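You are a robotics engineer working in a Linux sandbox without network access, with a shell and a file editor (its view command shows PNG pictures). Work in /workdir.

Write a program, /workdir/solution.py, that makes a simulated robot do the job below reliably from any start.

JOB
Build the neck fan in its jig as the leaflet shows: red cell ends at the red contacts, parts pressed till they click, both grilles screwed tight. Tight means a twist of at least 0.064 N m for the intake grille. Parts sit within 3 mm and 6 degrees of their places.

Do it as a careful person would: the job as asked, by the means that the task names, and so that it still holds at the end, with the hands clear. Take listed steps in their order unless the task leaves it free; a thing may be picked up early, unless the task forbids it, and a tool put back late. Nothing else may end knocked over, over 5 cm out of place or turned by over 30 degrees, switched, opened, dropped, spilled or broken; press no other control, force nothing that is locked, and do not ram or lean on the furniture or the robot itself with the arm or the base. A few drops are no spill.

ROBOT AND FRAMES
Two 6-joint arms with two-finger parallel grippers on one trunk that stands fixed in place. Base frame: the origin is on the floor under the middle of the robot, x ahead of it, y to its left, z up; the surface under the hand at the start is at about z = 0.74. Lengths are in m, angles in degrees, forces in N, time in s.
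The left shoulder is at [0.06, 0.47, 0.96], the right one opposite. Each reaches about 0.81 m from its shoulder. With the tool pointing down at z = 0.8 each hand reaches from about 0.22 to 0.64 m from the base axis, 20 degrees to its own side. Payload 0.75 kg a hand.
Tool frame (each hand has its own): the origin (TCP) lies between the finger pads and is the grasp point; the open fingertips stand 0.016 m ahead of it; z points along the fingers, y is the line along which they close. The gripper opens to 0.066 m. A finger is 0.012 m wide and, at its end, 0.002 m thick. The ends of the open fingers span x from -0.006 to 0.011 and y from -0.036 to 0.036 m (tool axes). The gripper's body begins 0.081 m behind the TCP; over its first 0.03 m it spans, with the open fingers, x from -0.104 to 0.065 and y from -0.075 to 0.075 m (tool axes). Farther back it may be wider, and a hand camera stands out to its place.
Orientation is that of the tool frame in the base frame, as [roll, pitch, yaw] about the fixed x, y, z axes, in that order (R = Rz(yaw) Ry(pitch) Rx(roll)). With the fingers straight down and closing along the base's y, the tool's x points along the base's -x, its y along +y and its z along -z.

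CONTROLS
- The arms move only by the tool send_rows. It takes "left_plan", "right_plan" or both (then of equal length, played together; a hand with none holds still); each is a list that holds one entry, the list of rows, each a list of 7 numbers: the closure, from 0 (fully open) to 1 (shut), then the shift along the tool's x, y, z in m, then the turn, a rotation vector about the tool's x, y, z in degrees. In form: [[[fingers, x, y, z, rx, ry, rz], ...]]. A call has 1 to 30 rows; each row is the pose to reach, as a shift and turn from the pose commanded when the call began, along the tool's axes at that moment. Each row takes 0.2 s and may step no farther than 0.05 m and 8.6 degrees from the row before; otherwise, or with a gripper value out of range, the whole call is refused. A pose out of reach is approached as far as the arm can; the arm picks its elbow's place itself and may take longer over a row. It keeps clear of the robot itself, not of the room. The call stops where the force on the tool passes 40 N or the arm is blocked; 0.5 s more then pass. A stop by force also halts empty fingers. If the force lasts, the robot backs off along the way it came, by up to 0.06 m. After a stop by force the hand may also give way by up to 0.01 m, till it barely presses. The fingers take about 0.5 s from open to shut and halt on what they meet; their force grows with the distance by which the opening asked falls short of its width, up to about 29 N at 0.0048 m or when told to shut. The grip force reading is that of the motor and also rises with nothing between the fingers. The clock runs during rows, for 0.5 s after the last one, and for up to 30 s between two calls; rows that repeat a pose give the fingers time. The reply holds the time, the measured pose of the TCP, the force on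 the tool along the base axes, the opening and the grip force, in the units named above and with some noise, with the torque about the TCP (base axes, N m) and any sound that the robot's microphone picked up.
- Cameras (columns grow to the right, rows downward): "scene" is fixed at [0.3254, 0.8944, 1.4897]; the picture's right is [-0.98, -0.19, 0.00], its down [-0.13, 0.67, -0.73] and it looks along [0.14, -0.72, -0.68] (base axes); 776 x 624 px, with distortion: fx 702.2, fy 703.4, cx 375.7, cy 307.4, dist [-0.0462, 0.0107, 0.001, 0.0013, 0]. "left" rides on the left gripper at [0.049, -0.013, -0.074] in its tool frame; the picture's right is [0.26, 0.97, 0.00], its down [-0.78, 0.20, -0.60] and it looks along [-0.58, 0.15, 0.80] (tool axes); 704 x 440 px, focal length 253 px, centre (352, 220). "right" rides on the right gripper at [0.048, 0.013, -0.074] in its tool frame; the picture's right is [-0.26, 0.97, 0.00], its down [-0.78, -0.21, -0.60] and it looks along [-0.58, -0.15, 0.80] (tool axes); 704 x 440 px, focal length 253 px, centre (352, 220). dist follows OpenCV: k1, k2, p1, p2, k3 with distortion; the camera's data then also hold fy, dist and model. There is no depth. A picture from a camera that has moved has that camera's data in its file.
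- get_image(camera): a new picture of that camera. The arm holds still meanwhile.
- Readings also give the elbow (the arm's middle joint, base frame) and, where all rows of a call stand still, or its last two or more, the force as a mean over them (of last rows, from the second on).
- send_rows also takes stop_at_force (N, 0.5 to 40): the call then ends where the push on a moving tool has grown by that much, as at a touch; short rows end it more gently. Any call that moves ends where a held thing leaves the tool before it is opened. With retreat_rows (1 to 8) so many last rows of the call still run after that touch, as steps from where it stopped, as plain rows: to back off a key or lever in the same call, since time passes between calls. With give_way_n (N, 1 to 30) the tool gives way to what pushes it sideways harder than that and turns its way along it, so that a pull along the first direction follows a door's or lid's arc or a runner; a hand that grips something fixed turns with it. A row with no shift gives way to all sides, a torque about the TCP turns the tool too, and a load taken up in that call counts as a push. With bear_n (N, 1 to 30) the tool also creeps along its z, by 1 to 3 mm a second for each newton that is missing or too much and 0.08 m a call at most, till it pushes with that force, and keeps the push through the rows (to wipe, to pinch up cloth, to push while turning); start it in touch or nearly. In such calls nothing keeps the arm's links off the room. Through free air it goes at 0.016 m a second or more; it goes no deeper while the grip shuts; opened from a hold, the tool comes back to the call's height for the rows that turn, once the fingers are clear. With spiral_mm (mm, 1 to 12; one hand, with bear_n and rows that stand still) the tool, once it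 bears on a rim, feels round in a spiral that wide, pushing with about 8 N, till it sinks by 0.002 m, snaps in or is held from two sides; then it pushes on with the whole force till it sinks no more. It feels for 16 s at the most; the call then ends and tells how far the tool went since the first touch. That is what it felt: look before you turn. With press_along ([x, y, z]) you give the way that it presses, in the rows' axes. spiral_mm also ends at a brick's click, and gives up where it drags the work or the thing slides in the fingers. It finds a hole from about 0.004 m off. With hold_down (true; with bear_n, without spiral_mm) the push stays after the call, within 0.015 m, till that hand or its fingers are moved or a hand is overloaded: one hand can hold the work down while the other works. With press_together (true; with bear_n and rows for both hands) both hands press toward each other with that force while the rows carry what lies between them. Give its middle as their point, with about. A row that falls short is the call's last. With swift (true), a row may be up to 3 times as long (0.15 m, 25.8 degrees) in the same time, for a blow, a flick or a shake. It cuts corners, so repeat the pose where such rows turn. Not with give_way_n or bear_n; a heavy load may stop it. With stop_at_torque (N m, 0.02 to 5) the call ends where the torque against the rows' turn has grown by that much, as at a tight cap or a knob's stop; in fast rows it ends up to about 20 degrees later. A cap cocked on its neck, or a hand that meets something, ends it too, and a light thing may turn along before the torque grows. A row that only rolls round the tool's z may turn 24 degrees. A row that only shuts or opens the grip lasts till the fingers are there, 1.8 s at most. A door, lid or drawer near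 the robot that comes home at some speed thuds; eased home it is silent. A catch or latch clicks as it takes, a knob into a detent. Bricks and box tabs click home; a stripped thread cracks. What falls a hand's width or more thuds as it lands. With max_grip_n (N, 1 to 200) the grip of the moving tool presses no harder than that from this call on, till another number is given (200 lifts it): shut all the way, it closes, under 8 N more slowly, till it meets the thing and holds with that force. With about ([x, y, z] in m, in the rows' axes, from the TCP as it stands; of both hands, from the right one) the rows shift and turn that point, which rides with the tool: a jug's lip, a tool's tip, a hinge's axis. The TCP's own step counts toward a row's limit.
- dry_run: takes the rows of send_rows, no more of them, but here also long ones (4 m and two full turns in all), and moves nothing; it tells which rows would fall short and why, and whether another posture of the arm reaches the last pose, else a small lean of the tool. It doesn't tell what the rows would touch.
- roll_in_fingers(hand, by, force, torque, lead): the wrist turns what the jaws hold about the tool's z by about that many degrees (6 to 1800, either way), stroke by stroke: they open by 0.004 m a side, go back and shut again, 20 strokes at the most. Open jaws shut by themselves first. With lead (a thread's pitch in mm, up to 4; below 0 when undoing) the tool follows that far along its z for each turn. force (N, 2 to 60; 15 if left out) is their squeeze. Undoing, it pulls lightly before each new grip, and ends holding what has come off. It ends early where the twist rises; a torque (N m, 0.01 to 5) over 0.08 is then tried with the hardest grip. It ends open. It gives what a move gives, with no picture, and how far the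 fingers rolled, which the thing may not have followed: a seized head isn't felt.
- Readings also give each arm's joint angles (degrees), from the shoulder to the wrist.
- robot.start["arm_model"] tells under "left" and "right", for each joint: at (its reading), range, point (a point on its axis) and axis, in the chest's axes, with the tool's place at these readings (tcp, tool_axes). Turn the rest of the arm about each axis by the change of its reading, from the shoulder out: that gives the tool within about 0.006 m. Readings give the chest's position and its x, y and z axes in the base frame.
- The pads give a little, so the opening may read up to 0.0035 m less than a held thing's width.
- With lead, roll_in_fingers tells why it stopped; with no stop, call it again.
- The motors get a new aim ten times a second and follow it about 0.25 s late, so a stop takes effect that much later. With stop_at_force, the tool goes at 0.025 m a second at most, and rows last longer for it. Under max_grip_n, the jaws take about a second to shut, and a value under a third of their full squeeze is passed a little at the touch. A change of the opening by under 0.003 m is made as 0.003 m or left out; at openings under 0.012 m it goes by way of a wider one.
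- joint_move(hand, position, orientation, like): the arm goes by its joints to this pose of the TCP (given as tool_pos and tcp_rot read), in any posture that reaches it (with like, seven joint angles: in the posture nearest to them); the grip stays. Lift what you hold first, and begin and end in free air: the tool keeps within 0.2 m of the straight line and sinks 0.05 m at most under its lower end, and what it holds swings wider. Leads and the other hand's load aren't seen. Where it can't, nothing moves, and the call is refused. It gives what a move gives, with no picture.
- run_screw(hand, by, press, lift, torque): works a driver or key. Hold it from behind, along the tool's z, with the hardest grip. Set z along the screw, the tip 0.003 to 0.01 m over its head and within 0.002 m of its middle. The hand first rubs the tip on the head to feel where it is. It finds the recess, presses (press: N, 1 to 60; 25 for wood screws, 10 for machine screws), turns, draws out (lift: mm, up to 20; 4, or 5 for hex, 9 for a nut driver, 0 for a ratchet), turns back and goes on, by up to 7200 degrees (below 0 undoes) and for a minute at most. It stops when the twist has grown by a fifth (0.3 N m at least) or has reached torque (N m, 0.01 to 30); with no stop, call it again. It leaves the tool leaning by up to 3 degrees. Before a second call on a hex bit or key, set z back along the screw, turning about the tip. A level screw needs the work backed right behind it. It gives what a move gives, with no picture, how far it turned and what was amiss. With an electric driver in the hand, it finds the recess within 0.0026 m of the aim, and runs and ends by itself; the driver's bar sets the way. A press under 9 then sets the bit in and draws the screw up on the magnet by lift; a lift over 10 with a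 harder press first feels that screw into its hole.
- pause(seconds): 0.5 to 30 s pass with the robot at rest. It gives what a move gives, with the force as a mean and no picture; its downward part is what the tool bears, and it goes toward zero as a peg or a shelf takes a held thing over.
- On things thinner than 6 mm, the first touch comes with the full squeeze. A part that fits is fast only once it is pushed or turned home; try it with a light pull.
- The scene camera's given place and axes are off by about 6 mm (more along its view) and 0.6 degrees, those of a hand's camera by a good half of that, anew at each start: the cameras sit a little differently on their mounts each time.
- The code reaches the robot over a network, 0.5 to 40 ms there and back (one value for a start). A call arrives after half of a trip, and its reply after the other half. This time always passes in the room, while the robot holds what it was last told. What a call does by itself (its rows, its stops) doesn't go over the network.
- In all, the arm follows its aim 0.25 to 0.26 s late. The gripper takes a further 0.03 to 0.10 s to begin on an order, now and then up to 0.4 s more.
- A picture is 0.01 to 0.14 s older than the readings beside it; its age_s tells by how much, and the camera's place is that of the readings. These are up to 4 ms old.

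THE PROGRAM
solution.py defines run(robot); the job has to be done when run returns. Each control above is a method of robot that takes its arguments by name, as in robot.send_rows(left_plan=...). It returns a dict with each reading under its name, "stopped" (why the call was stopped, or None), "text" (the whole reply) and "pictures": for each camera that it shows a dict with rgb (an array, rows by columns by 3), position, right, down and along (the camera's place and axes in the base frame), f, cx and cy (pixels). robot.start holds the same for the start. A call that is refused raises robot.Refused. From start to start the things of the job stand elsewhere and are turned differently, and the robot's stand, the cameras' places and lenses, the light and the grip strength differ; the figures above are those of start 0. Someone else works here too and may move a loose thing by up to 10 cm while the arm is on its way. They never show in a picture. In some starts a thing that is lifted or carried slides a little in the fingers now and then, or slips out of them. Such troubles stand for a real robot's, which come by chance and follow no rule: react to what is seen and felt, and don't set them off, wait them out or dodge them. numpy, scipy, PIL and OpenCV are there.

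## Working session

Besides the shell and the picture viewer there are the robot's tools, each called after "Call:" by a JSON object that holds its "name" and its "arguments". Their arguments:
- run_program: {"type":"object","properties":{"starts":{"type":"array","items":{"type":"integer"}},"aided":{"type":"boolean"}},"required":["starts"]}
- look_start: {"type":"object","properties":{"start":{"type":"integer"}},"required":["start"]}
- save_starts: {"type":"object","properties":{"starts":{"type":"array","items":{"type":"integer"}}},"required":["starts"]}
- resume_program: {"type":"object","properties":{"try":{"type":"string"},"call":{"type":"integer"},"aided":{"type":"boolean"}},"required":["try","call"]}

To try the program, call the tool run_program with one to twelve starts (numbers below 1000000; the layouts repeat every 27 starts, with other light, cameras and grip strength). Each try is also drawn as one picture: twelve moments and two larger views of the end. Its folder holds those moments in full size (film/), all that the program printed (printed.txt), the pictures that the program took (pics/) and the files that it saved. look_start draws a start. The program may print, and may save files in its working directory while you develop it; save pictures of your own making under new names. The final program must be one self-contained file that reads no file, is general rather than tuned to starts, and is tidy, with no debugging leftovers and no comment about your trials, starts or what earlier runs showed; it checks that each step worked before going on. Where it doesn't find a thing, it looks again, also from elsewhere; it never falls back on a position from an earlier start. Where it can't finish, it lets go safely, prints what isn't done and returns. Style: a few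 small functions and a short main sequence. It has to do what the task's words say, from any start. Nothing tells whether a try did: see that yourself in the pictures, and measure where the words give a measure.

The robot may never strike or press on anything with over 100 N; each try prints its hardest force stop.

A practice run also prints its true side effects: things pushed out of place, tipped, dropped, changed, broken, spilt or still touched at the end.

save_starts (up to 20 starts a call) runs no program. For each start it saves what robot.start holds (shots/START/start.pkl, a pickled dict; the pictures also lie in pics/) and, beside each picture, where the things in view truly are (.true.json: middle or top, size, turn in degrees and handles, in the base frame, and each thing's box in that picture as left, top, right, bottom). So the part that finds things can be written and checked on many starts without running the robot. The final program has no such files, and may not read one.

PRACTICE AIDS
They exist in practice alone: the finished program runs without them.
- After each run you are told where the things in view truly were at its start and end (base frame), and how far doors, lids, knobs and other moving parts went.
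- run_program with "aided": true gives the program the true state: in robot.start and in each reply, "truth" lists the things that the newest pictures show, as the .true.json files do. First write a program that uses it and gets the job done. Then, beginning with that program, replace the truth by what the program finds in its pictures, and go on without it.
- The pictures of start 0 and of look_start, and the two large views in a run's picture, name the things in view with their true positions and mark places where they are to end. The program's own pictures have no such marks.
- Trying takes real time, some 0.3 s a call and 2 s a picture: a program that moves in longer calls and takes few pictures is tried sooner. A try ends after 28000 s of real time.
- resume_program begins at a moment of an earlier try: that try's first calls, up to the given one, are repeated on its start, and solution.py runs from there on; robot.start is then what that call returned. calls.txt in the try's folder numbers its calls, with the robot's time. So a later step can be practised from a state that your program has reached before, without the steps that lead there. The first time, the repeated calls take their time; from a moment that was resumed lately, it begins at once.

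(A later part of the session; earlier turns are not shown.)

```bash
cd /workdir; cat dev/build.py dev/harness.py dev/empty.py dev/sm.py dev/rp.py dev/tr.py dev/snaps.py; ls runs | tail -15
```

```text
"""build.py experiment.py [steps run@call ...]"""
import sys,glob,base64
s=''.join(open(f).read() for f in sorted(glob.glob('/workdir/src/[a-y]_*.py')))
s+=open('/workdir/dev/harness.py').read()
B=[]
for a in sys.argv[3:]:
    run,n=a.split('@'); f=glob.glob(f'/workdir/runs/*{run}/ck_*_{n}.pkl')[-1]; print(f); B.append((int(n),base64.b64encode(open(f,'rb').read())))
s+=f'\nBLOBS={B!r}\nMORE={int(sys.argv[2]) if B else 0}\n'
s+=open(sys.argv[1]).read()
compile(s,'solution.py','exec'); open('/workdir/solution.py','w').write(s)


# ================= development harness
import pickle as _pk, base64 as _b64, zlib as _zl, time as _tm, io as _io
np.set_printoptions(precision=2, suppress=True, linewidth=170)
class Proxy:
    def __init__(s, r, n=0): s.r, s.n, s.start, s.Refused = r, n, r.start, r.Refused
    def __getattr__(s, k):
        f = getattr(s.r, k)
        def g(**kw):
            out = f(**kw); s.n += 1; s.last = out
            for l in out.get('text', '').split('\n'):
                if 'heard' in l and k != 'get_image': print('    [', s.n, l, ']')
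            if out.get('stopped') and 'stop_at_torque' not in kw and 'spiral_mm' not in kw: print('    [', s.n, 'STOPPED', str(out['stopped'])[:200], ']')
            with open('replies.txt', 'a') as fh:
                fh.write(f"#{s.n} {k} {[(a, b) for a, b in kw.items() if 'plan' not in a and a != 'like']} " + out.get('text', '').replace('\n', ' | ') + '\n')
            if k == 'get_image':
                with open('truth.txt', 'a') as fh: fh.write(repr((s.n, kw['camera'], out.get('truth'))) + '\n')
            return out
        return g
class _P(_pk.Pickler):
    def persistent_id(s, o):
        if isinstance(o, Proxy): return 'robot'
        if isinstance(o, Kind): return 'K' + [n for n in KINDS if KINDS[n] is o][0]
        pass
        if isinstance(o, type) and o.__name__ in ('Bench', 'Arm', 'Part', 'Shape', 'View'): return 'C' + o.__name__
def checkpoint(bench, tag):
    r = bench.arms[0].robot
    for a in bench.arms: a.reply = {k: v for k, v in a.reply.items() if k not in ('pictures', 'arm_model')}
    f = _io.BytesIO(); _P(f).dump(bench)
    open(f'ck_{tag}_{r.n}.pkl', 'wb').write(_zl.compress(f.getvalue())); print('CK', tag, r.n)
def restore(robot, blob):
    class U(_pk.Unpickler):
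        def persistent_load(s, i): return robot if i == 'robot' else itertools.cycle([(60, -90), (-50, 80), (70, 70), (-40, -80)]) if i == 'cycle' else KINDS[i[1:]] if i[0] == 'K' else globals()[i[1:]]
    b = U(_io.BytesIO(_zl.decompress(_b64.b64decode(blob)))).load()
    b.gap = 0
    for a in b.arms:
        q = a.q; a.clicks = 0; a.__dict__.pop('clicked', None); load, a.load = a.load, None; a.read(robot.start); a.load = load; b.gap += np.abs(a.q - q).max()
    for p, st in zip(b.parts, STEPS):
        if not p.fitted: p.goal = shift(*st[1:])
        p.__dict__.setdefault('decoys', []); p.__dict__.setdefault('searches', 0)
    return b
_shots = []
def snap(view, shapes, at, r=70, z=3, text=''):
    c = view.project(apply(inv(view.pose), np.array(at, float)))
    M = np.float32([[z, 0, z * (r - c[0])], [0, z, z * (r - c[1])]])
    img = cv2.warpAffine(np.clip(view.rgb, 0, 255).astype(np.uint8), M, (2 * r * z, 2 * r * z), flags=cv2.INTER_CUBIC)
    for k, S in enumerate(shapes):
        oth = sum([view.hand] + [O.at(inv(view.pose)) for O in shapes if O is not S])
        for p in visible_edges(view, S, inv(view.pose), oth, 1200)[1]: cv2.circle(img, tuple(np.int32(np.round(M @ [*p, 1]))), 0, [(255, 0, 255), (255, 255, 0), (0, 255, 255)][k], -1)
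    cv2.putText(img, f'{len(_shots)} {text}', (3, 14), 0, .5, (255, 255, 255)); print('    snap', len(_shots)); _shots.append(1)
    cv2.imwrite(f'snap_{len(_shots) - 1:03d}.png', img[:, :, ::-1])
_print = print
def print(*a):
    with open('log.txt', 'a') as fh: _print(*a, file=fh)
    if not str(a[0]).startswith((' ', 'CK', '==', 'found', 'REFUSED')): _print(*a)
def log(*a): print(*[round(float(x), 2) if isinstance(x, (float, np.floating)) else x for x in a])
def said(arm):
    return ' | '.join(l for l in arm.reply['text'].split('\n') if not l.startswith(('left_', 'right_', 'chest', 'left joints', 'right joints')))
_run=run
def run(robot):
    robot = Proxy(robot, 0); t0 = _tm.time(); c0 = _tm.process_time()
    if not BLOBS: _run(robot)
    else:
        robot.n, bench = min(((n, restore(robot, blob)) for n, blob in BLOBS), key=lambda x: x[1].gap); print('resumed', robot.n, bench.gap)
        try:
            for part in [p for p in bench.parts if not p.fitted][:MORE]: install(bench, part)
        except Trouble as trouble: print('Stopped', trouble)
        withdraw(bench); print('undone', [p.name for p in bench.parts if not p.fitted])
    print('wall %.0f cpu %.0f' % (_tm.time() - t0, _tm.process_time() - c0))
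def checkviews(bench, part, views):
    r = bench.arms[0].robot
    for a in bench.arms: a.reply = {k: v for k, v in a.reply.items() if k not in ('pictures', 'arm_model')}
    vs = []
    for v in views:
        w = View.__new__(View); w.__dict__ = dict(v.__dict__); w.rgb = np.clip(v.rgb, 0, 255).astype(np.uint8); vs.append(w)
    f = _io.BytesIO(); _P(f).dump((bench, bench.parts.index(part), vs))
    open(f'hv_{r.n}.pkl', 'wb').write(_zl.compress(f.getvalue()))

import sys,re,glob
for d in sys.argv[1:]:
  for f in sorted(glob.glob(f'/workdir/runs/{d}')):
    import os
    p=f+'/log.txt' if os.path.exists(f+'/log.txt') else f+'/printed.txt'
    print('#####',f.split('/')[-1]); cur=''; ck=''; last=None
    for l in open(p):
        l=l.rstrip(); s=l.strip()
        if s.startswith('CK'): ck=s.split()[2]; continue
        if s.startswith('=='):
            if cur: print(cur)
            m=re.match(r'== (.*) (left|right) (FINAL|to) (\[.*?\]) from (\[.*?\]) lean (\S+) (\S+) width (\S+)',s)
            r=lambda t:','.join(str(round(float(x))) for x in t.strip('[]').split())
            cur=f'{ck} {m[1][:6]} {m[2][0].upper()} {r(m[5])}>{"F" if m[3]=="FINAL" else r(m[4])} {float(m[6]):.0f}/{float(m[7]):.0f} w{m[8]}'
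        elif s.startswith('closed'): cur+=' c'+s.split()[1]
        elif s.startswith(('touch','spiral')): v=s.split('[')[1].split(']')[0].split(); cur+=f' {s[0]}({float(v[0]):.1f},{float(v[1]):.1f},{float(v[2]):.1f})'
        elif s.startswith('press'): t=s.split(); cur+=' P'+(t[-2].split('/')[-1] if len(t)>2 else '')+('!' if t[-1]=='True' else 'x')
        elif s.startswith('stroke'): cur+=' ~'+str(-round(float(s.split()[3])))
        elif s.startswith('twist'): cur+='.'
        elif s.startswith('lies'): cur+=' '+s
        elif 'STOPPED' in s or 'REFUSED' in s: cur+=' {'+s[:110]+'}'
        elif 'heard' in s:
            if 'snap' not in s: cur+=' {'+s+'}'
        elif re.match(r'^[A-Za-z ]+: ',l) or l.startswith(('The neck','wall')):
            if s!=last: cur+=' **'+s
            last=s; continue
        else: continue
        last=None
    print(cur)
import sys,re
d,a,b=sys.argv[1],int(sys.argv[2]),int(sys.argv[3]); side=sys.argv[4] if len(sys.argv)>4 else 'left'
for l in open(f'/workdir/runs/{d}/replies.txt'):
    n=int(l.split()[0][1:])
    if a<=n<=b:
        P=[p.strip() for p in l.split('|')]
        keep=[P[0][:90]]+[p.replace(side+'_','').replace('tool_pos: ','').replace('tcp_rot: ','').replace('gripper_width','w').replace('finger_force','g').replace('joint angles','q').replace('force','f').replace('moment','m') for p in P[1:] if p and not p.startswith(('chest','left joints','right joints','stops so','pictures',{'left':'right_','right':'left_'}[side],side+'_elbow',side+'_mean'))]
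        print(' '.join(keep)[:330])
import sys
d,name=sys.argv[1],sys.argv[2]; a,b=(int(sys.argv[3]),int(sys.argv[4])) if len(sys.argv)>3 else (0,9999); last=None
for l in open(f'/workdir/runs/{d}/truth.txt'):
    n,cam,T=eval(l)
    if isinstance(T,dict): T=T.get('things',T)
    v=[(t['centre'],t['yaw'],t['tilt']) for t in T or [] if name in t['name']]
    if a<=n<=b and v and v!=last: print(n,cam,v); last=v
import sys,glob,cv2,numpy as np
d=sorted(glob.glob('/workdir/runs/*'+(sys.argv[1] if len(sys.argv)>1 and sys.argv[1]!='-' else '')+'*'))[-1]
F=sorted(glob.glob(d+'/snap_*.png')); print(d,len(F))
if len(sys.argv)>2: F=[F[i] for i in eval('np.r_['+sys.argv[2]+']') if -len(F)<=i<len(F)]
F=F[-12:]
ims=[cv2.imread(f) for f in F]; cols=min(4 if len(ims)!=6 else 3,len(ims)); h=max(i.shape[0] for i in ims); w=max(i.shape[1] for i in ims)
M=np.zeros((h*-(-len(ims)//cols),w*cols,3),np.uint8)
for k,i in enumerate(ims): M[(k//cols)*h:(k//cols)*h+i.shape[0],(k%cols)*w:(k%cols)*w+i.shape[1]]=i
if len(ims)>8: M=cv2.resize(M,None,fx=.75,fy=.75,interpolation=cv2.INTER_AREA)
cv2.imwrite('/workdir/v/a.png',M)
042_start134
043_start117
044_start119
045_start135
045_start136
045_start138
045_start140
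045_start143
045_start144
045_start145
045_start146
045_start149
045_start156
045_start157
045_start161
```

```bash
cd /workdir; python dev/sm.py 045_start138 045_start136 045_start135 | cut -c1-420; grep -n "pop" runs/*/log.txt | cut -c1-150 | tail -60
```

```text
##### 045_start138
57 motor R -122,-253,-1>-144,0 0/0 w22.3 c20.8
100 motor L -144,1,0>F 8/8 w22.3 c20.5 t(0.7,-0.8,8.0) s(1.3,-0.4,0.3) P15!
175 motor R -34,-283,-1>F 8/8 w22.3 c20.5 t(1.1,0.8,0.7) P12!
239 impell R -78,-196,0>-120,-12 0/0 w44.2 c40.9
280 impell L -119,-10,0>F 0/0 w44.2 c41.8 t(0.6,-0.6,1.1) P14!
334 impell R -12,-345,0>F 8/8 w44.2 **impeller: it is not where it was
339 impell R -71,-362,0>F 8/8 w44.2 c42.8 t(0.9,0.9,-0.2) P18!
410 cell L -94,223,10>F 8/14 w18.2 c17.0 t(0.4,-0.5,6.1) s(0.6,-0.7,0.8) P!
460 cell L -93,178,10>-108,0 0/0 w18.2 c17.0
497 cell R -106,-2,9>F 16/20 w18.2 c17.0 t(0.4,0.0,5.3) s(1.0,-0.0,-1.1) P!
543 switch L -107,48,10>-141,-78 40/38 w23 c22.0
586 switch R -140,-79,0>F 32/32 w4.1 c2.5 t(1.2,0.9,-1.0) P16!
646 charge R -139,-125,0>-144,0 0/0 w11.3 c10.9
685 charge L -144,1,0>F 32/32 w11.3 c10.9 t(0.4,-0.3,-0.6) P16!
742 socket L 47,192,0>F 16/16 w53.03 c52.4 t(0.1,-0.1,1.4) P26!
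799 button L 66,339,-1>-132,-60 0/0 w53.03 c52.4
846 button R -132,-61,0>F 24/24 w53.03 c52.7 t(1.3,0.6,3.8) s(-0.9,-1.2,0.3) P28x lies 0.82 [ 0.02  0.18 -0.26 -0.31 -0.22  0.09] P33x **button cover: it does not click
963 button R 0,-66,19>F 16/16 w56.37 c56.1 {[ 985 heard: pop ]} t(1.3,0.7,2.5) s(-0.9,-0.9,1.2) P35x s(1.5,-1.3,-2.2) P34x lies 0.79 [-1.04  1.43  0.3   0.62  0.02 -1.19] {[ 1081 STOPPED stopped in row 2 (right hand): the force on the tool passed its limit at 40 N (the readings are} P6x **button cover: it does not click
1090 button R 0,-66,19>F 32/32 w48.87 c48.4 t(0.3,0.8,2.3) s(4.7,1.0,-3.5) {[ 1152 STOPPED stopped in row 2 (right hand): the force on the tool passed its limit at 40 N (the readings are} P18x lies 0.84 [ 1.49  1.09 -1.86  1.29 -0.37 -0.54] P34x **button cover: it does not click
1206 button R 0,-66,19>F 16/16 w56.37 c56.1 {[ 1230 heard: pop ]} t(1.1,0.7,9.8) s(6.2,1.7,5.3) s(2.4,-3.9,-1.8) {[ 1274 STOPPED stopped in row 2 (right hand): the force on the tool passed its limit at 40 N (the readings are} P-1x lies 0.81 [-0.77  0.41  1.18  1.08 -1.87 -1.57] {[ 1315 STOPPED stopped in row 2 (left hand): the force on the tool passed its limit at 40 N (the readings are } P-2!
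1319 grille R 50,-220,0>-108,0 8/8 w47.2 c45.3
1360 grille L -109,0,0>F 0/0 w47.2 c45.3 t(-0.5,0.4,1.9) s(-0.5,1.0,0.7) ~169 ~169 ~169 ~169 ~169 ~170 ~62..
1514 grille R 86,-360,0>F 8/8 w47.2 c46.2 t(0.7,0.5,1.6) s(0.6,0.1,1.0) ~79 ~169 ~170 ~170 ~170 ~170 ~156..
1672 pad R 204,-278,0>-84,-108 24/24 w24.2 c23.6
1719 pad L -83,-106,0>F 32/32 w24.2 c23.9 t(0.9,-0.8,2.3) s(1.0,-0.8,0.9) P18x lies 0.83 [-0.8   1.12  2.81  0.83 -0.41  0.61]
1780 button R -110,97,0>F 32/32 w14.0 c12.4 t(1.0,0.6,0.9) P! **The neck fan is built. **wall 4678 cpu 302
##### 045_start136
56 motor L -97,66,0>F 8/8 w22.3 **motor: it is not where it was
68 motor L -133,-11,0>F 8/8 w22.3 c20.5 t(1.0,-1.4,8.4) s(0.1,-0.2,0.3) P14!
147 motor R -54,-154,0>F 8/8 w22.3 c20.9 t(0.5,1.0,-0.1) P12!
206 impell R -76,-345,0>-132,-60 0/0 w44.2 c42.1
245 impell L -132,-60,0>F 0/0 w44.2 c42.1 t(1.1,-0.7,0.1) P19!
308 impell R -3,-380,0>F 0/0 w44.2 c42.8 t(0.5,0.5,-0.6) P18!
366 cell L -91,184,14>F 0/0 w18.2 c16.9 t(1.1,-0.6,5.0) s(0.8,-0.5,-0.3) P!
416 cell L -103,142,10>-108,24 0/0 w18.2 c16.9
457 cell R -107,24,9>F 8/8 w18.2 c16.9 t(-0.4,0.8,6.8) s(-0.8,0.6,2.5) P!
507 switch L 1,140,10>-83,294 0/0 w23 c22.0
546 switch L -83,293,7>-90,-153 40/38 w23 c22.0
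588 switch R -89,-155,0>F 24/24 w12 c10.8 t(1.1,0.7,0.8) P14!
644 charge L -90,-28,0>F 16/16 w11.3 c10.8 t(1.3,-1.0,1.9) s(1.9,1.4,1.7) P14! {[ 692 heard: pop ]} P14!
718 socket L 112,217,0>F 0/0 w53.03 c52.6 t(1.3,-1.1,0.6) P16!
776 button L 30,334,-1>-108,-48 0/0 w53.03 c52.9
816 button R -108,-49,0>F 8/8 w53.03 c52.6 t(0.4,0.8,1.9) s(0.0,0.5,-0.2) P!
869 grille R 57,-193,0>-84,0 0/0 w47.2 c46.1
908 grille L -83,3,0>F 0/0 w47.2 c46.8 t(-0.1,-0.6,2.4) s(0.1,-0.6,2.1) ~170 ~170 ~170 ~170 ~169 ~170 ~62..
1064 grille R 39,-301,0>F 0/0 w47.2 c46.8 t(0.8,0.8,2.2) s(0.7,1.0,0.7) ~160 ~170 ~170 ~170 ~170 ~170 ~55..
1243 pad R 181,-303,0>F 32/32 w24.2 c23.8 t(1.5,1.6,1.9) s(0.1,-1.4,0.2) P18x lies 0.9 [ 0.37 -0.    1.93 -0.22 -0.11 -0.43]
1295 button R -153,-159,1>F 16/16 w14.0 c12.6 t(1.2,0.7,0.1) P! **The neck fan is built. **wall 3520 cpu 244
##### 045_start135
75 motor R 21,-267,-1>-144,-192 0/0 w22.3 c20.5
114 motor L -144,-190,0>F 8/8 w22.3 c20.9 t(0.7,-0.5,-0.3) P18! {[ 184 heard: pop ]} P16!
212 motor R -35,-278,-1>-144,-192 0/0 w22.3 c20.5
252 motor L -143,-191,0>F 8/8 w22.3 c20.9 t(0.1,-0.1,0.4) P12!
315 impell L -105,-125,-1>F 0/0 w44.2 c41.8 t(0.3,-0.2,-0.2) P16!
367 impell L -138,-272,-1>F 16/16 w44.2 c41.8 t(1.1,-1.3,19.1) s(2.5,-0.6,1.1) P36!
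440 cell L -90,244,10>F 8/8 w18.2 c16.9 t(1.2,0.8,5.6) s(1.0,0.5,0.6) P!
494 cell L -103,201,10>F 12/0 w18.2 c16.9 t(0.2,-0.6,6.1) s(0.6,-1.2,1.3) P!
542 switch R -108,-156,10>-35,-438 0/0 w23 **switch board: it is not where it was
547 switch L -69,-25,8>210,435 24/38 w23 c22.0
645 switch L 211,435,0>F 8/8 w12 c10.8 t(1.6,-0.8,3.0) s(0.7,0.7,-0.3) P16!
697 charge R 25,-196,0>-120,-144 8/8 w11.3 c10.8
741 charge L -119,-141,0>F 0/0 w11.3 **charge board: it is not where it was
752 charge L -28,-162,0>F 0/0 w11.3 c10.8 t(1.4,-0.1,-0.8) P16!
816 socket L 91,209,-1>F 0/0 w53.03 c52.6 t(0.3,0.5,2.2) s(0.8,0.1,1.6) P17!
869 button L 218,332,-1>F 0/0 w53.03 c52.6 t(-0.1,-1.4,2.3) s(0.6,-2.0,1.2) P!
929 grille R 138,-179,0>-108,-168 32/32 w47.2 c46.4
972 grille L -108,-167,0>F 0/0 w47.2 c45.7 t(0.1,-0.1,1.1) ~170 ~170 ~170 ~169 ~169 ~170 ~63..
1130 grille R 156,-284,0>-84,-168 16/16 w47.2 c45.4
1172 grille L -84,-166,0>F 0/0 w47.2 c45.4 t(-0.6,-0.5,1.9) s(-0.4,-0.3,1.2) ~160 ~170 ~170 ~169 ~170 ~170 ~72..
1338 pad R 230,-261,0>-72,-156 40/40 w24.2 c23.8
1384 pad L -71,-155,0>F 16/16 w24.2 c23.8 t(0.5,-0.3,6.4) s(0.6,-0.1,1.2) P17x lies 0.88 [-0.14  0.36  0.97 -0.48  0.86  0.21]
1442 button L -69,-227,0>F 8/8 w14.0 c13.0 t(0.3,-0.2,1.0) P8! **The neck fan is built. **wall 3789 cpu 378
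runs/042_start117/log.txt:409:    [ 1188 heard: pop ]
runs/042_start118/log.txt:439:    [ 1270 heard: pop, snap ]
runs/045_start135/log.txt:57:    [ 184 heard: pop ]
runs/045_start136/log.txt:273:    [ 692 heard: pop ]
runs/045_start138/log.txt:338:    [ 899 heard: pop, snap ]
runs/045_start138/log.txt:361:    [ 985 heard: pop ]
runs/045_start138/log.txt:432:    [ 1230 heard: pop ]
```

```bash
cd /workdir; python dev/rp.py 045_start138 888 925 right; sed -n 322,362p runs/045_start138/log.txt | cut -c1-260
```

```text
#888 send_rows [] t: 1223.0 [0.5199, -0.0469, 0.7914] [177.9, -24.0, 1.5] f: [-5.8, -6.8, 1.4] m: [-0.03, 0.06, -0.01] w: 0.0527 g: 33.0 q: [48.5, 58.3, 0.0, 49.9, -22.3, 58.6, -123.0]
#889 send_rows [] t: 1224.0 [0.5209, -0.0452, 0.791] [178.3, -24.3, 1.5] f: [-6.0, -6.8, 1.2] m: [-0.04, -0.04, 0.05] w: 0.0527 g: 32.7 q: [48.5, 58.4, 0.0, 49.8, -22.3, 57.9, -123.0]
#890 send_rows [] t: 1224.9 [0.5207, -0.0437, 0.7908] [178.8, -24.2, 1.3] f: [0.4, 0.1, 1.4] m: [-0.08, 0.03, -0.04] w: 0.0527 g: 32.9 q: [48.5, 58.4, 0.0, 49.8, -22.0, 57.6, -123.0]
#891 send_rows [] t: 1225.8 [0.5207, -0.0438, 0.7906] [178.8, -24.2, 1.3] f: [0.2, 0.3, 0.7] m: [-0.08, 0.02, -0.04] w: 0.0527 g: 33.0 q: [48.5, 58.4, 0.0, 49.8, -22.0, 57.6, -123.0]
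#892 send_rows [] t: 1226.7 [0.5202, -0.0442, 0.789] [178.8, -24.2, 1.4] f: [3.1, 2.5, -0.1] m: [-0.05, -0.01, -0.03] w: 0.0527 g: 32.3 q: [48.5, 58.4, 0.0, 50.1, -22.0, 57.3, -123.0]
#893 send_rows [] t: 1227.7 [0.5198, -0.0448, 0.7879] [178.8, -24.2, 1.3] f: [-2.8, -2.7, 1.6] m: [0.03, 0.05, 0.05] w: 0.0527 g: 33.4 q: [48.5, 58.4, 0.0, 50.3, -22.1, 57.2, -122.8]
#894 send_rows [] t: 1228.6 [0.5203, -0.0449, 0.7867] [178.8, -24.2, 1.2] f: [-3.3, -3.5, 2.3] m: [-0.06, 0.08, 0.03] w: 0.0527 g: 32.9 q: [48.5, 58.5, 0.0, 50.3, -22.2, 57.1, -122.6]
#895 send_rows [] t: 1229.5 [0.5207, -0.045, 0.7839] [178.7, -24.3, 1.2] f: [-5.9, -6.7, 3.2] m: [-0.02, -0.1, 0.01] w: 0.0527 g: 32.9 q: [48.5, 58.9, 0.0, 50.2, -22.3, 56.9, -122.5]
#896 send_rows [] t: 1230.4 [0.5209, -0.0447, 0.7819] [178.8, -24.3, 1.1] f: [-6.7, -6.1, 4.0] m: [-0.05, -0.09, -0.02] w: 0.0527 g: 32.9 q: [48.5, 59.2, 0.0, 50.0, -22.4, 56.8, -122.3]
#897 send_rows [] t: 1231.3 [0.5214, -0.044, 0.7812] [179.2, -24.1, 0.7] f: [-7.2, -8.3, 5.3] m: [-0.03, -0.03, -0.11] w: 0.0527 g: 32.7 q: [48.4, 59.4, 0.0, 49.6, -22.0, 56.8, -122.3]
#898 send_rows [] t: 1232.3 [0.5216, -0.0439, 0.7811] [179.3, -24.2, 0.7] f: [-3.3, -1.7, 8.4] m: [-0.24, 0.19, -0.25] w: 0.0527 g: 33.1 q: [48.4, 59.4, 0.0, 49.6, -21.9, 56.7, -122.3]
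#899 send_rows [('spiral_mm', 3), ('bear_n', 9), ('press_along', [-0.39189728006582547, 0. [0.519, -0.0459, 0.7772] [-179.4, -25.6, 2.3] f: [-1.6, -3.0, 0.6] m: [-0.13, -0.22, -0.2] w: 0.0527 g: 33.0 q: [48.3, 57.0, 0.0, 55.9, -23.2, 50.7, -121.9] the right tool went since the first touch: [-0.0022, -0.0024, -0.0039] heard: pop,
#900 send_rows [] t: 1238.0 [0.519, -0.0461, 0.7772] [-179.4, -25.6, 2.2] f: [-0.1, 0.5, 1.5] m: [-0.19, -0.04, -0.1] w: 0.0527 g: 32.3 q: [48.3, 56.9, 0.0, 55.9, -23.2, 50.7, -121.9]
#901 send_rows [] t: 1239.0 [0.5191, -0.0462, 0.7771] [-179.3, -25.6, 2.2] f: [3.7, 4.7, 7.9] m: [-0.55, 0.13, -0.4] w: 0.0527 g: 32.8 q: [48.3, 56.9, 0.0, 56.0, -23.2, 50.6, -121.9]
#902 send_rows [] t: 1239.9 [0.5191, -0.0462, 0.7772] [-179.3, -25.6, 2.2] f: [-1.6, -2.6, 5.7] m: [-0.27, -0.25, -0.01] w: 0.0527 g: 32.9 q: [48.3, 56.9, 0.0, 55.9, -23.1, 50.6, -121.9]
#903 send_rows [] t: 1240.8 [0.519, -0.0464, 0.7771] [-179.4, -25.5, 2.1] f: [5.1, 5.0, 8.3] m: [-0.48, 0.11, -0.2] w: 0.0527 g: 33.1 q: [48.3, 56.9, 0.0, 55.9, -23.1, 50.7, -121.9]
#904 send_rows [] t: 1241.7 [0.519, -0.0465, 0.7771] [-179.3, -25.6, 2.1] f: [2.2, 3.1, 9.9] m: [-0.41, -0.26, -0.2] w: 0.0527 g: 32.8 q: [48.2, 56.9, 0.0, 56.0, -23.1, 50.6, -121.9]
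#905 send_rows [] t: 1242.7 [0.5191, -0.0466, 0.777] [-179.2, -25.5, 2.1] f: [7.4, 7.8, 13.3] m: [-0.6, -0.08, -0.24] w: 0.0527 g: 33.4 q: [48.2, 56.9, 0.0, 56.1, -23.0, 50.5, -121.9]
#906 send_rows [] t: 1243.6 [0.519, -0.0468, 0.777] [-179.4, -25.4, 2.0] f: [1.4, 2.2, 14.1] m: [-0.18, -0.3, 0.04] w: 0.0527 g: 33.5 q: [48.2, 57.0, 0.0, 55.8, -23.0, 51.0, -121.9]
#907 send_rows [] t: 1244.5 [0.519, -0.0469, 0.777] [-179.5, -25.3, 2.0] f: [3.4, 2.6, 17.7] m: [-0.26, -0.21, -0.03] w: 0.0527 g: 32.4 q: [48.2, 57.0, 0.0, 55.7, -22.9, 51.0, -121.9]
#908 send_rows [] t: 1245.4 [0.5192, -0.0471, 0.7768] [-179.4, -25.3, 2.0] f: [5.4, 4.8, 18.4] m: [-0.47, -0.18, -0.09] w: 0.0527 g: 33.1 q: [48.2, 57.0, 0.0, 55.7, -22.9, 51.0, -121.9]
#909 send_rows [] t: 1246.3 [0.5191, -0.0471, 0.7768] [-179.4, -25.3, 1.9] f: [2.3, 2.4, 19.7] m: [-0.23, -0.32, -0.07] w: 0.0527 g: 32.6 q: [48.2, 57.0, 0.0, 55.7, -22.9, 51.1, -122.0]
#910 send_rows [] t: 1247.2 [0.5191, -0.0472, 0.7766] [-179.4, -25.2, 1.9] f: [10.2, 9.9, 21.0] m: [-0.46, -0.13, -0.2] w: 0.0527 g: 32.9 q: [48.2, 57.0, 0.0, 55.7, -22.8, 51.1, -122.0]
#911 send_rows [] t: 1248.2 [0.519, -0.0471, 0.7763] [-179.3, -25.2, 1.8] f: [6.7, 4.6, 23.3] m: [0.01, -0.21, 0.14] w: 0.0527 g: 32.9 q: [48.2, 57.0, 0.0, 55.8, -22.7, 50.9, -122.0]
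#912 send_rows [] t: 1249.1 [0.519, -0.0471, 0.7763] [-179.2, -25.2, 1.8] f: [9.9, 6.1, 24.8] m: [-0.05, -0.24, 0.07] w: 0.0527 g: 32.9 q: [48.1, 57.0, 0.0, 55.8, -22.7, 50.9, -121.9]
#913 send_rows [] t: 1250.0 [0.5191, -0.0472, 0.7761] [-179.1, -25.1, 1.6] f: [14.5, 13.5, 28.6] m: [-0.2, -0.05, -0.02] w: 0.0527 g: 33.5 q: [48.1, 57.0, 0.0, 55.8, -22.6, 50.8, -121.9]
#914 send_rows [] t: 1251.0 [0.5186, -0.0474, 0.775] [-178.9, -25.0, 1.4] f: [14.7, 12.0, 26.8] m: [-0.09, -0.17, -0.07] w: 0.053 g: 33.0 q: [48.1, 57.0, 0.0, 56.0, -22.4, 50.7, -121.8]
#915 send_rows [] t: 1251.9 [0.5186, -0.0474, 0.7746] [-178.9, -24.9, 1.4] f: [13.9, 11.9, 26.9] m: [-0.07, -0.18, -0.08] w: 0.053 g: 33.7 q: [48.0, 57.0, 0.0, 56.0, -22.3, 50.6, -121.8]
#916 send_rows [] t: 1252.8 [0.5182, -0.0477, 0.7739] [-178.7, -24.7, 1.2] f: [18.0, 16.2, 29.1] m: [-0.12, -0.05, -0.18] w: 0.053 g: 32.6 q: [48.0, 57.1, 0.0, 56.1, -22.1, 50.5, -121.8]
#917 send_rows [] t: 1253.7 [0.518, -0.0478, 0.7734] [-178.6, -24.6, 1.0] f: [15.6, 12.2, 29.7] m: [0.1, -0.22, -0.14] w: 0.053 g: 32.7 q: [48.0, 57.1, 0.0, 56.1, -21.9, 50.5, -121.8]
#918 send_rows [] t: 1255.8 [0.5179, -0.0469, 0.7729] [-178.9, -24.5, 1.2] f: [1.1, 0.2, 17.1] m: [0.35, -0.12, 0.06] w: 0.053 g: 33.1 q: [48.1, 57.4, 0.0, 55.5, -22.0, 51.1, -121.9]
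#919 send_rows [('give_way_n', 1)] t: 1257.2 [0.5179, -0.0469, 0.7729] [-179.0, -24.5, 1.2] f: [2.0, 0.8, 16.0] m: [0.37, -0.13, -0.05] w: 0.053 g: 33.7 q: [48.1, 57.4, 0.0, 55.4, -22.0, 51.2, -121.9]
#920 get_image [('camera', 'right')] taken
#921 send_rows [] t: 1258.9 [0.5177, -0.0466, 0.7729] [-179.1, -24.5, 1.2] f: [-1.0, -2.0, 7.3] m: [0.22, -0.11, -0.29] w: 0.053 g: 33.1 q: [48.1, 57.5, 0.0, 55.3, -22.0, 51.3, -121.9]
#922 send_rows [('give_way_n', 1)] t: 1260.2 [0.5177, -0.0466, 0.7729] [-179.1, -24.5, 1.3] f: [-0.3, -1.3, 6.9] m: [0.12, -0.12, -0.29] w: 0.053 g: 32.9 q: [48.1, 57.5, 0.0, 55.3, -21.9, 51.3, -122.0]
#923 send_rows [] t: 1261.5 [0.5164, -0.0479, 0.771] [-179.9, -24.5, 2.1] f: [-1.6, -0.1, 10.1] m: [-0.24, -0.04, -0.08] w: 0.0611 g: 0.9 q: [48.2, 57.6, 0.0, 55.5, -22.4, 51.5, -122.2]
#924 send_rows [] t: 1262.9 [0.5161, -0.048, 0.771] [179.9, -24.4, 2.4] f: [4.4, 5.2, 5.5] m: [-0.08, -0.09, 0.0] w: 0.0608 g: 0.1 q: [48.3, 57.6, 0.0, 55.5, -22.4, 51.5, -122.5]
#925 send_rows [] t: 1264.8 [0.5127, -0.0498, 0.7707] [179.3, -23.4, 2.4] f: [6.4, 7.6, -2.3] m: [0.03, -0.15, 0.1] w: 0.0614 g: 2.0 q: [48.3, 57.5, 0.0, 55.5, -21.7, 52.8, -122.9]
    snap 52
   lower 17.8 0.8/9.4/0 1.8/5.6/0 0.9/2.0/-0 1.0/1.9/0 1.2/-1.1/0 drag 1.6
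  sight 0.88 0.88 [-0.26 -0.71  0.14  0.22 -0.02  0.  ]
    snap 53
   lower 0.5 1.2/9.5/-1 1.6/6.7/0 1.4/5.2/1 2.0/3.7/0 1.7/0.6/0 0.4/0.1/1 drag 1.5
  closed 52.7 53.03 32.8 [-1.17  0.03  0.03]
  load 0.8 [-0.13 -0.88 -0.3  -0.51  0.69 -0.52] wide 0.81 [-0.07 -0.87 -0.3  -0.6   0.67 -0.57] 52.7
  shell 0.6 [-0.01 -0.59 -0.88 -0.12  0.06  0.02] [0.77 1.19 1.4 ]
    snap 54
   lower 19 0.8/7.8/1 1.3/5.4/0 2.3/4.7/-1 0.5/1.3/0 0.5/0.1/1 drag 1.1
  load 0.83 [ 0.1  -0.77 -0.25 -0.01  0.55 -0.39] wide 0.83 [ 0.12 -0.76 -0.26 -0.03  0.55 -0.4 ] 52.7
  shell 0.66 [ 0.71 -0.01 -0.59 -0.18 -0.08  0.13] [0.49 0.79 0.65]
    snap 55
   lower 13.5 1.4/5.1/1 2.7/0.4/0 1.0/0.1/-0 0.9/-0.1/0 0.8/-0.3/-1 0.3/-1.9/-2 drag 1.4
   lower -5 0.3/16.6/-2 0.7/15.5/0 0.5/14.3/1 0.7/11.5/2 0.6/9.5/2 1.1/8.9/4 1.4/8.8/7 drag 1.6
  touch [1.26 0.6  3.79] [-3.3 -1.7  8.4]
    [ 899 heard: pop, snap ]
  spiral [-0.91 -1.17  0.32] [-1.6 -3.   0.6]
  press 0.2/-0.0/1/0 0.3/-0.1/6/6 0.3/0.0/3/4 0.5/-0.1/7/7 0.6/-0.1/4/8 0.7/-0.2/11/12 0.9/-0.2/3/13 1.0/-0.3/4/16 1.2/-0.4/7/17 1.2/-0.5/3/18 1.3/-0.7/14/20 1.2/-1.0/8/22 1.2/-0.9/12/23 1.3/-1.1/20/27 1.6/-2.2/19/25 1.6/-2.6/18/26 2.0/-3.3/24/28 2.2/-3.8/20/2
  ease [ 1.1  0.2 17.1] [ 2.   0.8 16. ] [-0.01 -0.02 -0.02]
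  shell 0.7 [-1.01 -2.51 -0.62 -0.1  -0.22  0.14] [0.53 0.73 0.64]
  lies 0.82 [ 0.02  0.18 -0.26 -0.31 -0.22  0.09]
    snap 56
  ease [-1.  -2.   7.3] [-0.3 -1.3  6.9] [0.   0.01 0.01]
  shell 0.42 [-0.68 -0.44 -0.21  0.11 -0.1  -0.36] [0.13 0.15 0.25]
   lower 8 1.7/13.8/0 2.7/9.5/0 2.1/6.7/0 2.0/6.4/1 1.0/2.0/0 0.8/1.2/-1 0.5/-0.1/-1 drag 1.4
   lower -6 0.5/13.9/-1 0.7/10.6/0 0.8/7.0/0 2.3/6.2/1 2.8/6.2/3 2.0/6.1/2 2.1/6.0/5 drag 1.5
  press 0.3/0.0/3/6 0.5/-0.1/3/10 0.4/-0.1/4/12 0.5/-0.2/2/14 0.5/-0.1/3/15 0.5/-0.2/9/20 0.6/-0.2/9/21 0.6/-0.2/5/23 0.7/-0.3/9/26 0.8/-0.3/14/27 0.8/-0.3/9/30 1.0/-0.4/18/32 1.0/-0.4/7/33 False
  ease [-3.5 -3.7 13.3] [ 0.2 -0.1  5.9] [-2.13 -1.57  0.05]
button cover: it does not click
CK 09 963
== button cover right FINAL [  0. -66.] from [  0.  -66.   18.8] lean 16.0 16.0 width 56.37 t 1317.3 cost 3.98 tilts [0. 0.]
  sight 0.92 0.86 [-0.83 -1.48 -2.38 -0.35 -0.32  0.21]
    snap 57
   lower 19.11 0.6/11.0/0 0.3/8.5/0 0.7/4.4/-0 1.5/0.4/0 drag 1.3
  sight 0.86 0.87 [ 0.13  0.11 -1.04 -0.04 -0.2   0.02]
    snap 58
   lower 0.5 2.5/11.5/1 0.9/7.2/-0 1.0/4.6/-0 0.5/1.6/-0 0.4/1.5/0 1.7/1.4/0 2.2/-2.0/-0 0.6/-2.8/-1 drag 1.1
  closed 56.1 56.37 33.0 [-0.42 -0.28 -2.44]
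    [ 985 heard: pop ]
  load 0.44 [ 0.22 -0.73 -1.54 -0.11  3.98  1.78] wide 0.67 [-0.11  0.04  0.26 -3.13  9.67  1.02] 56.1
```

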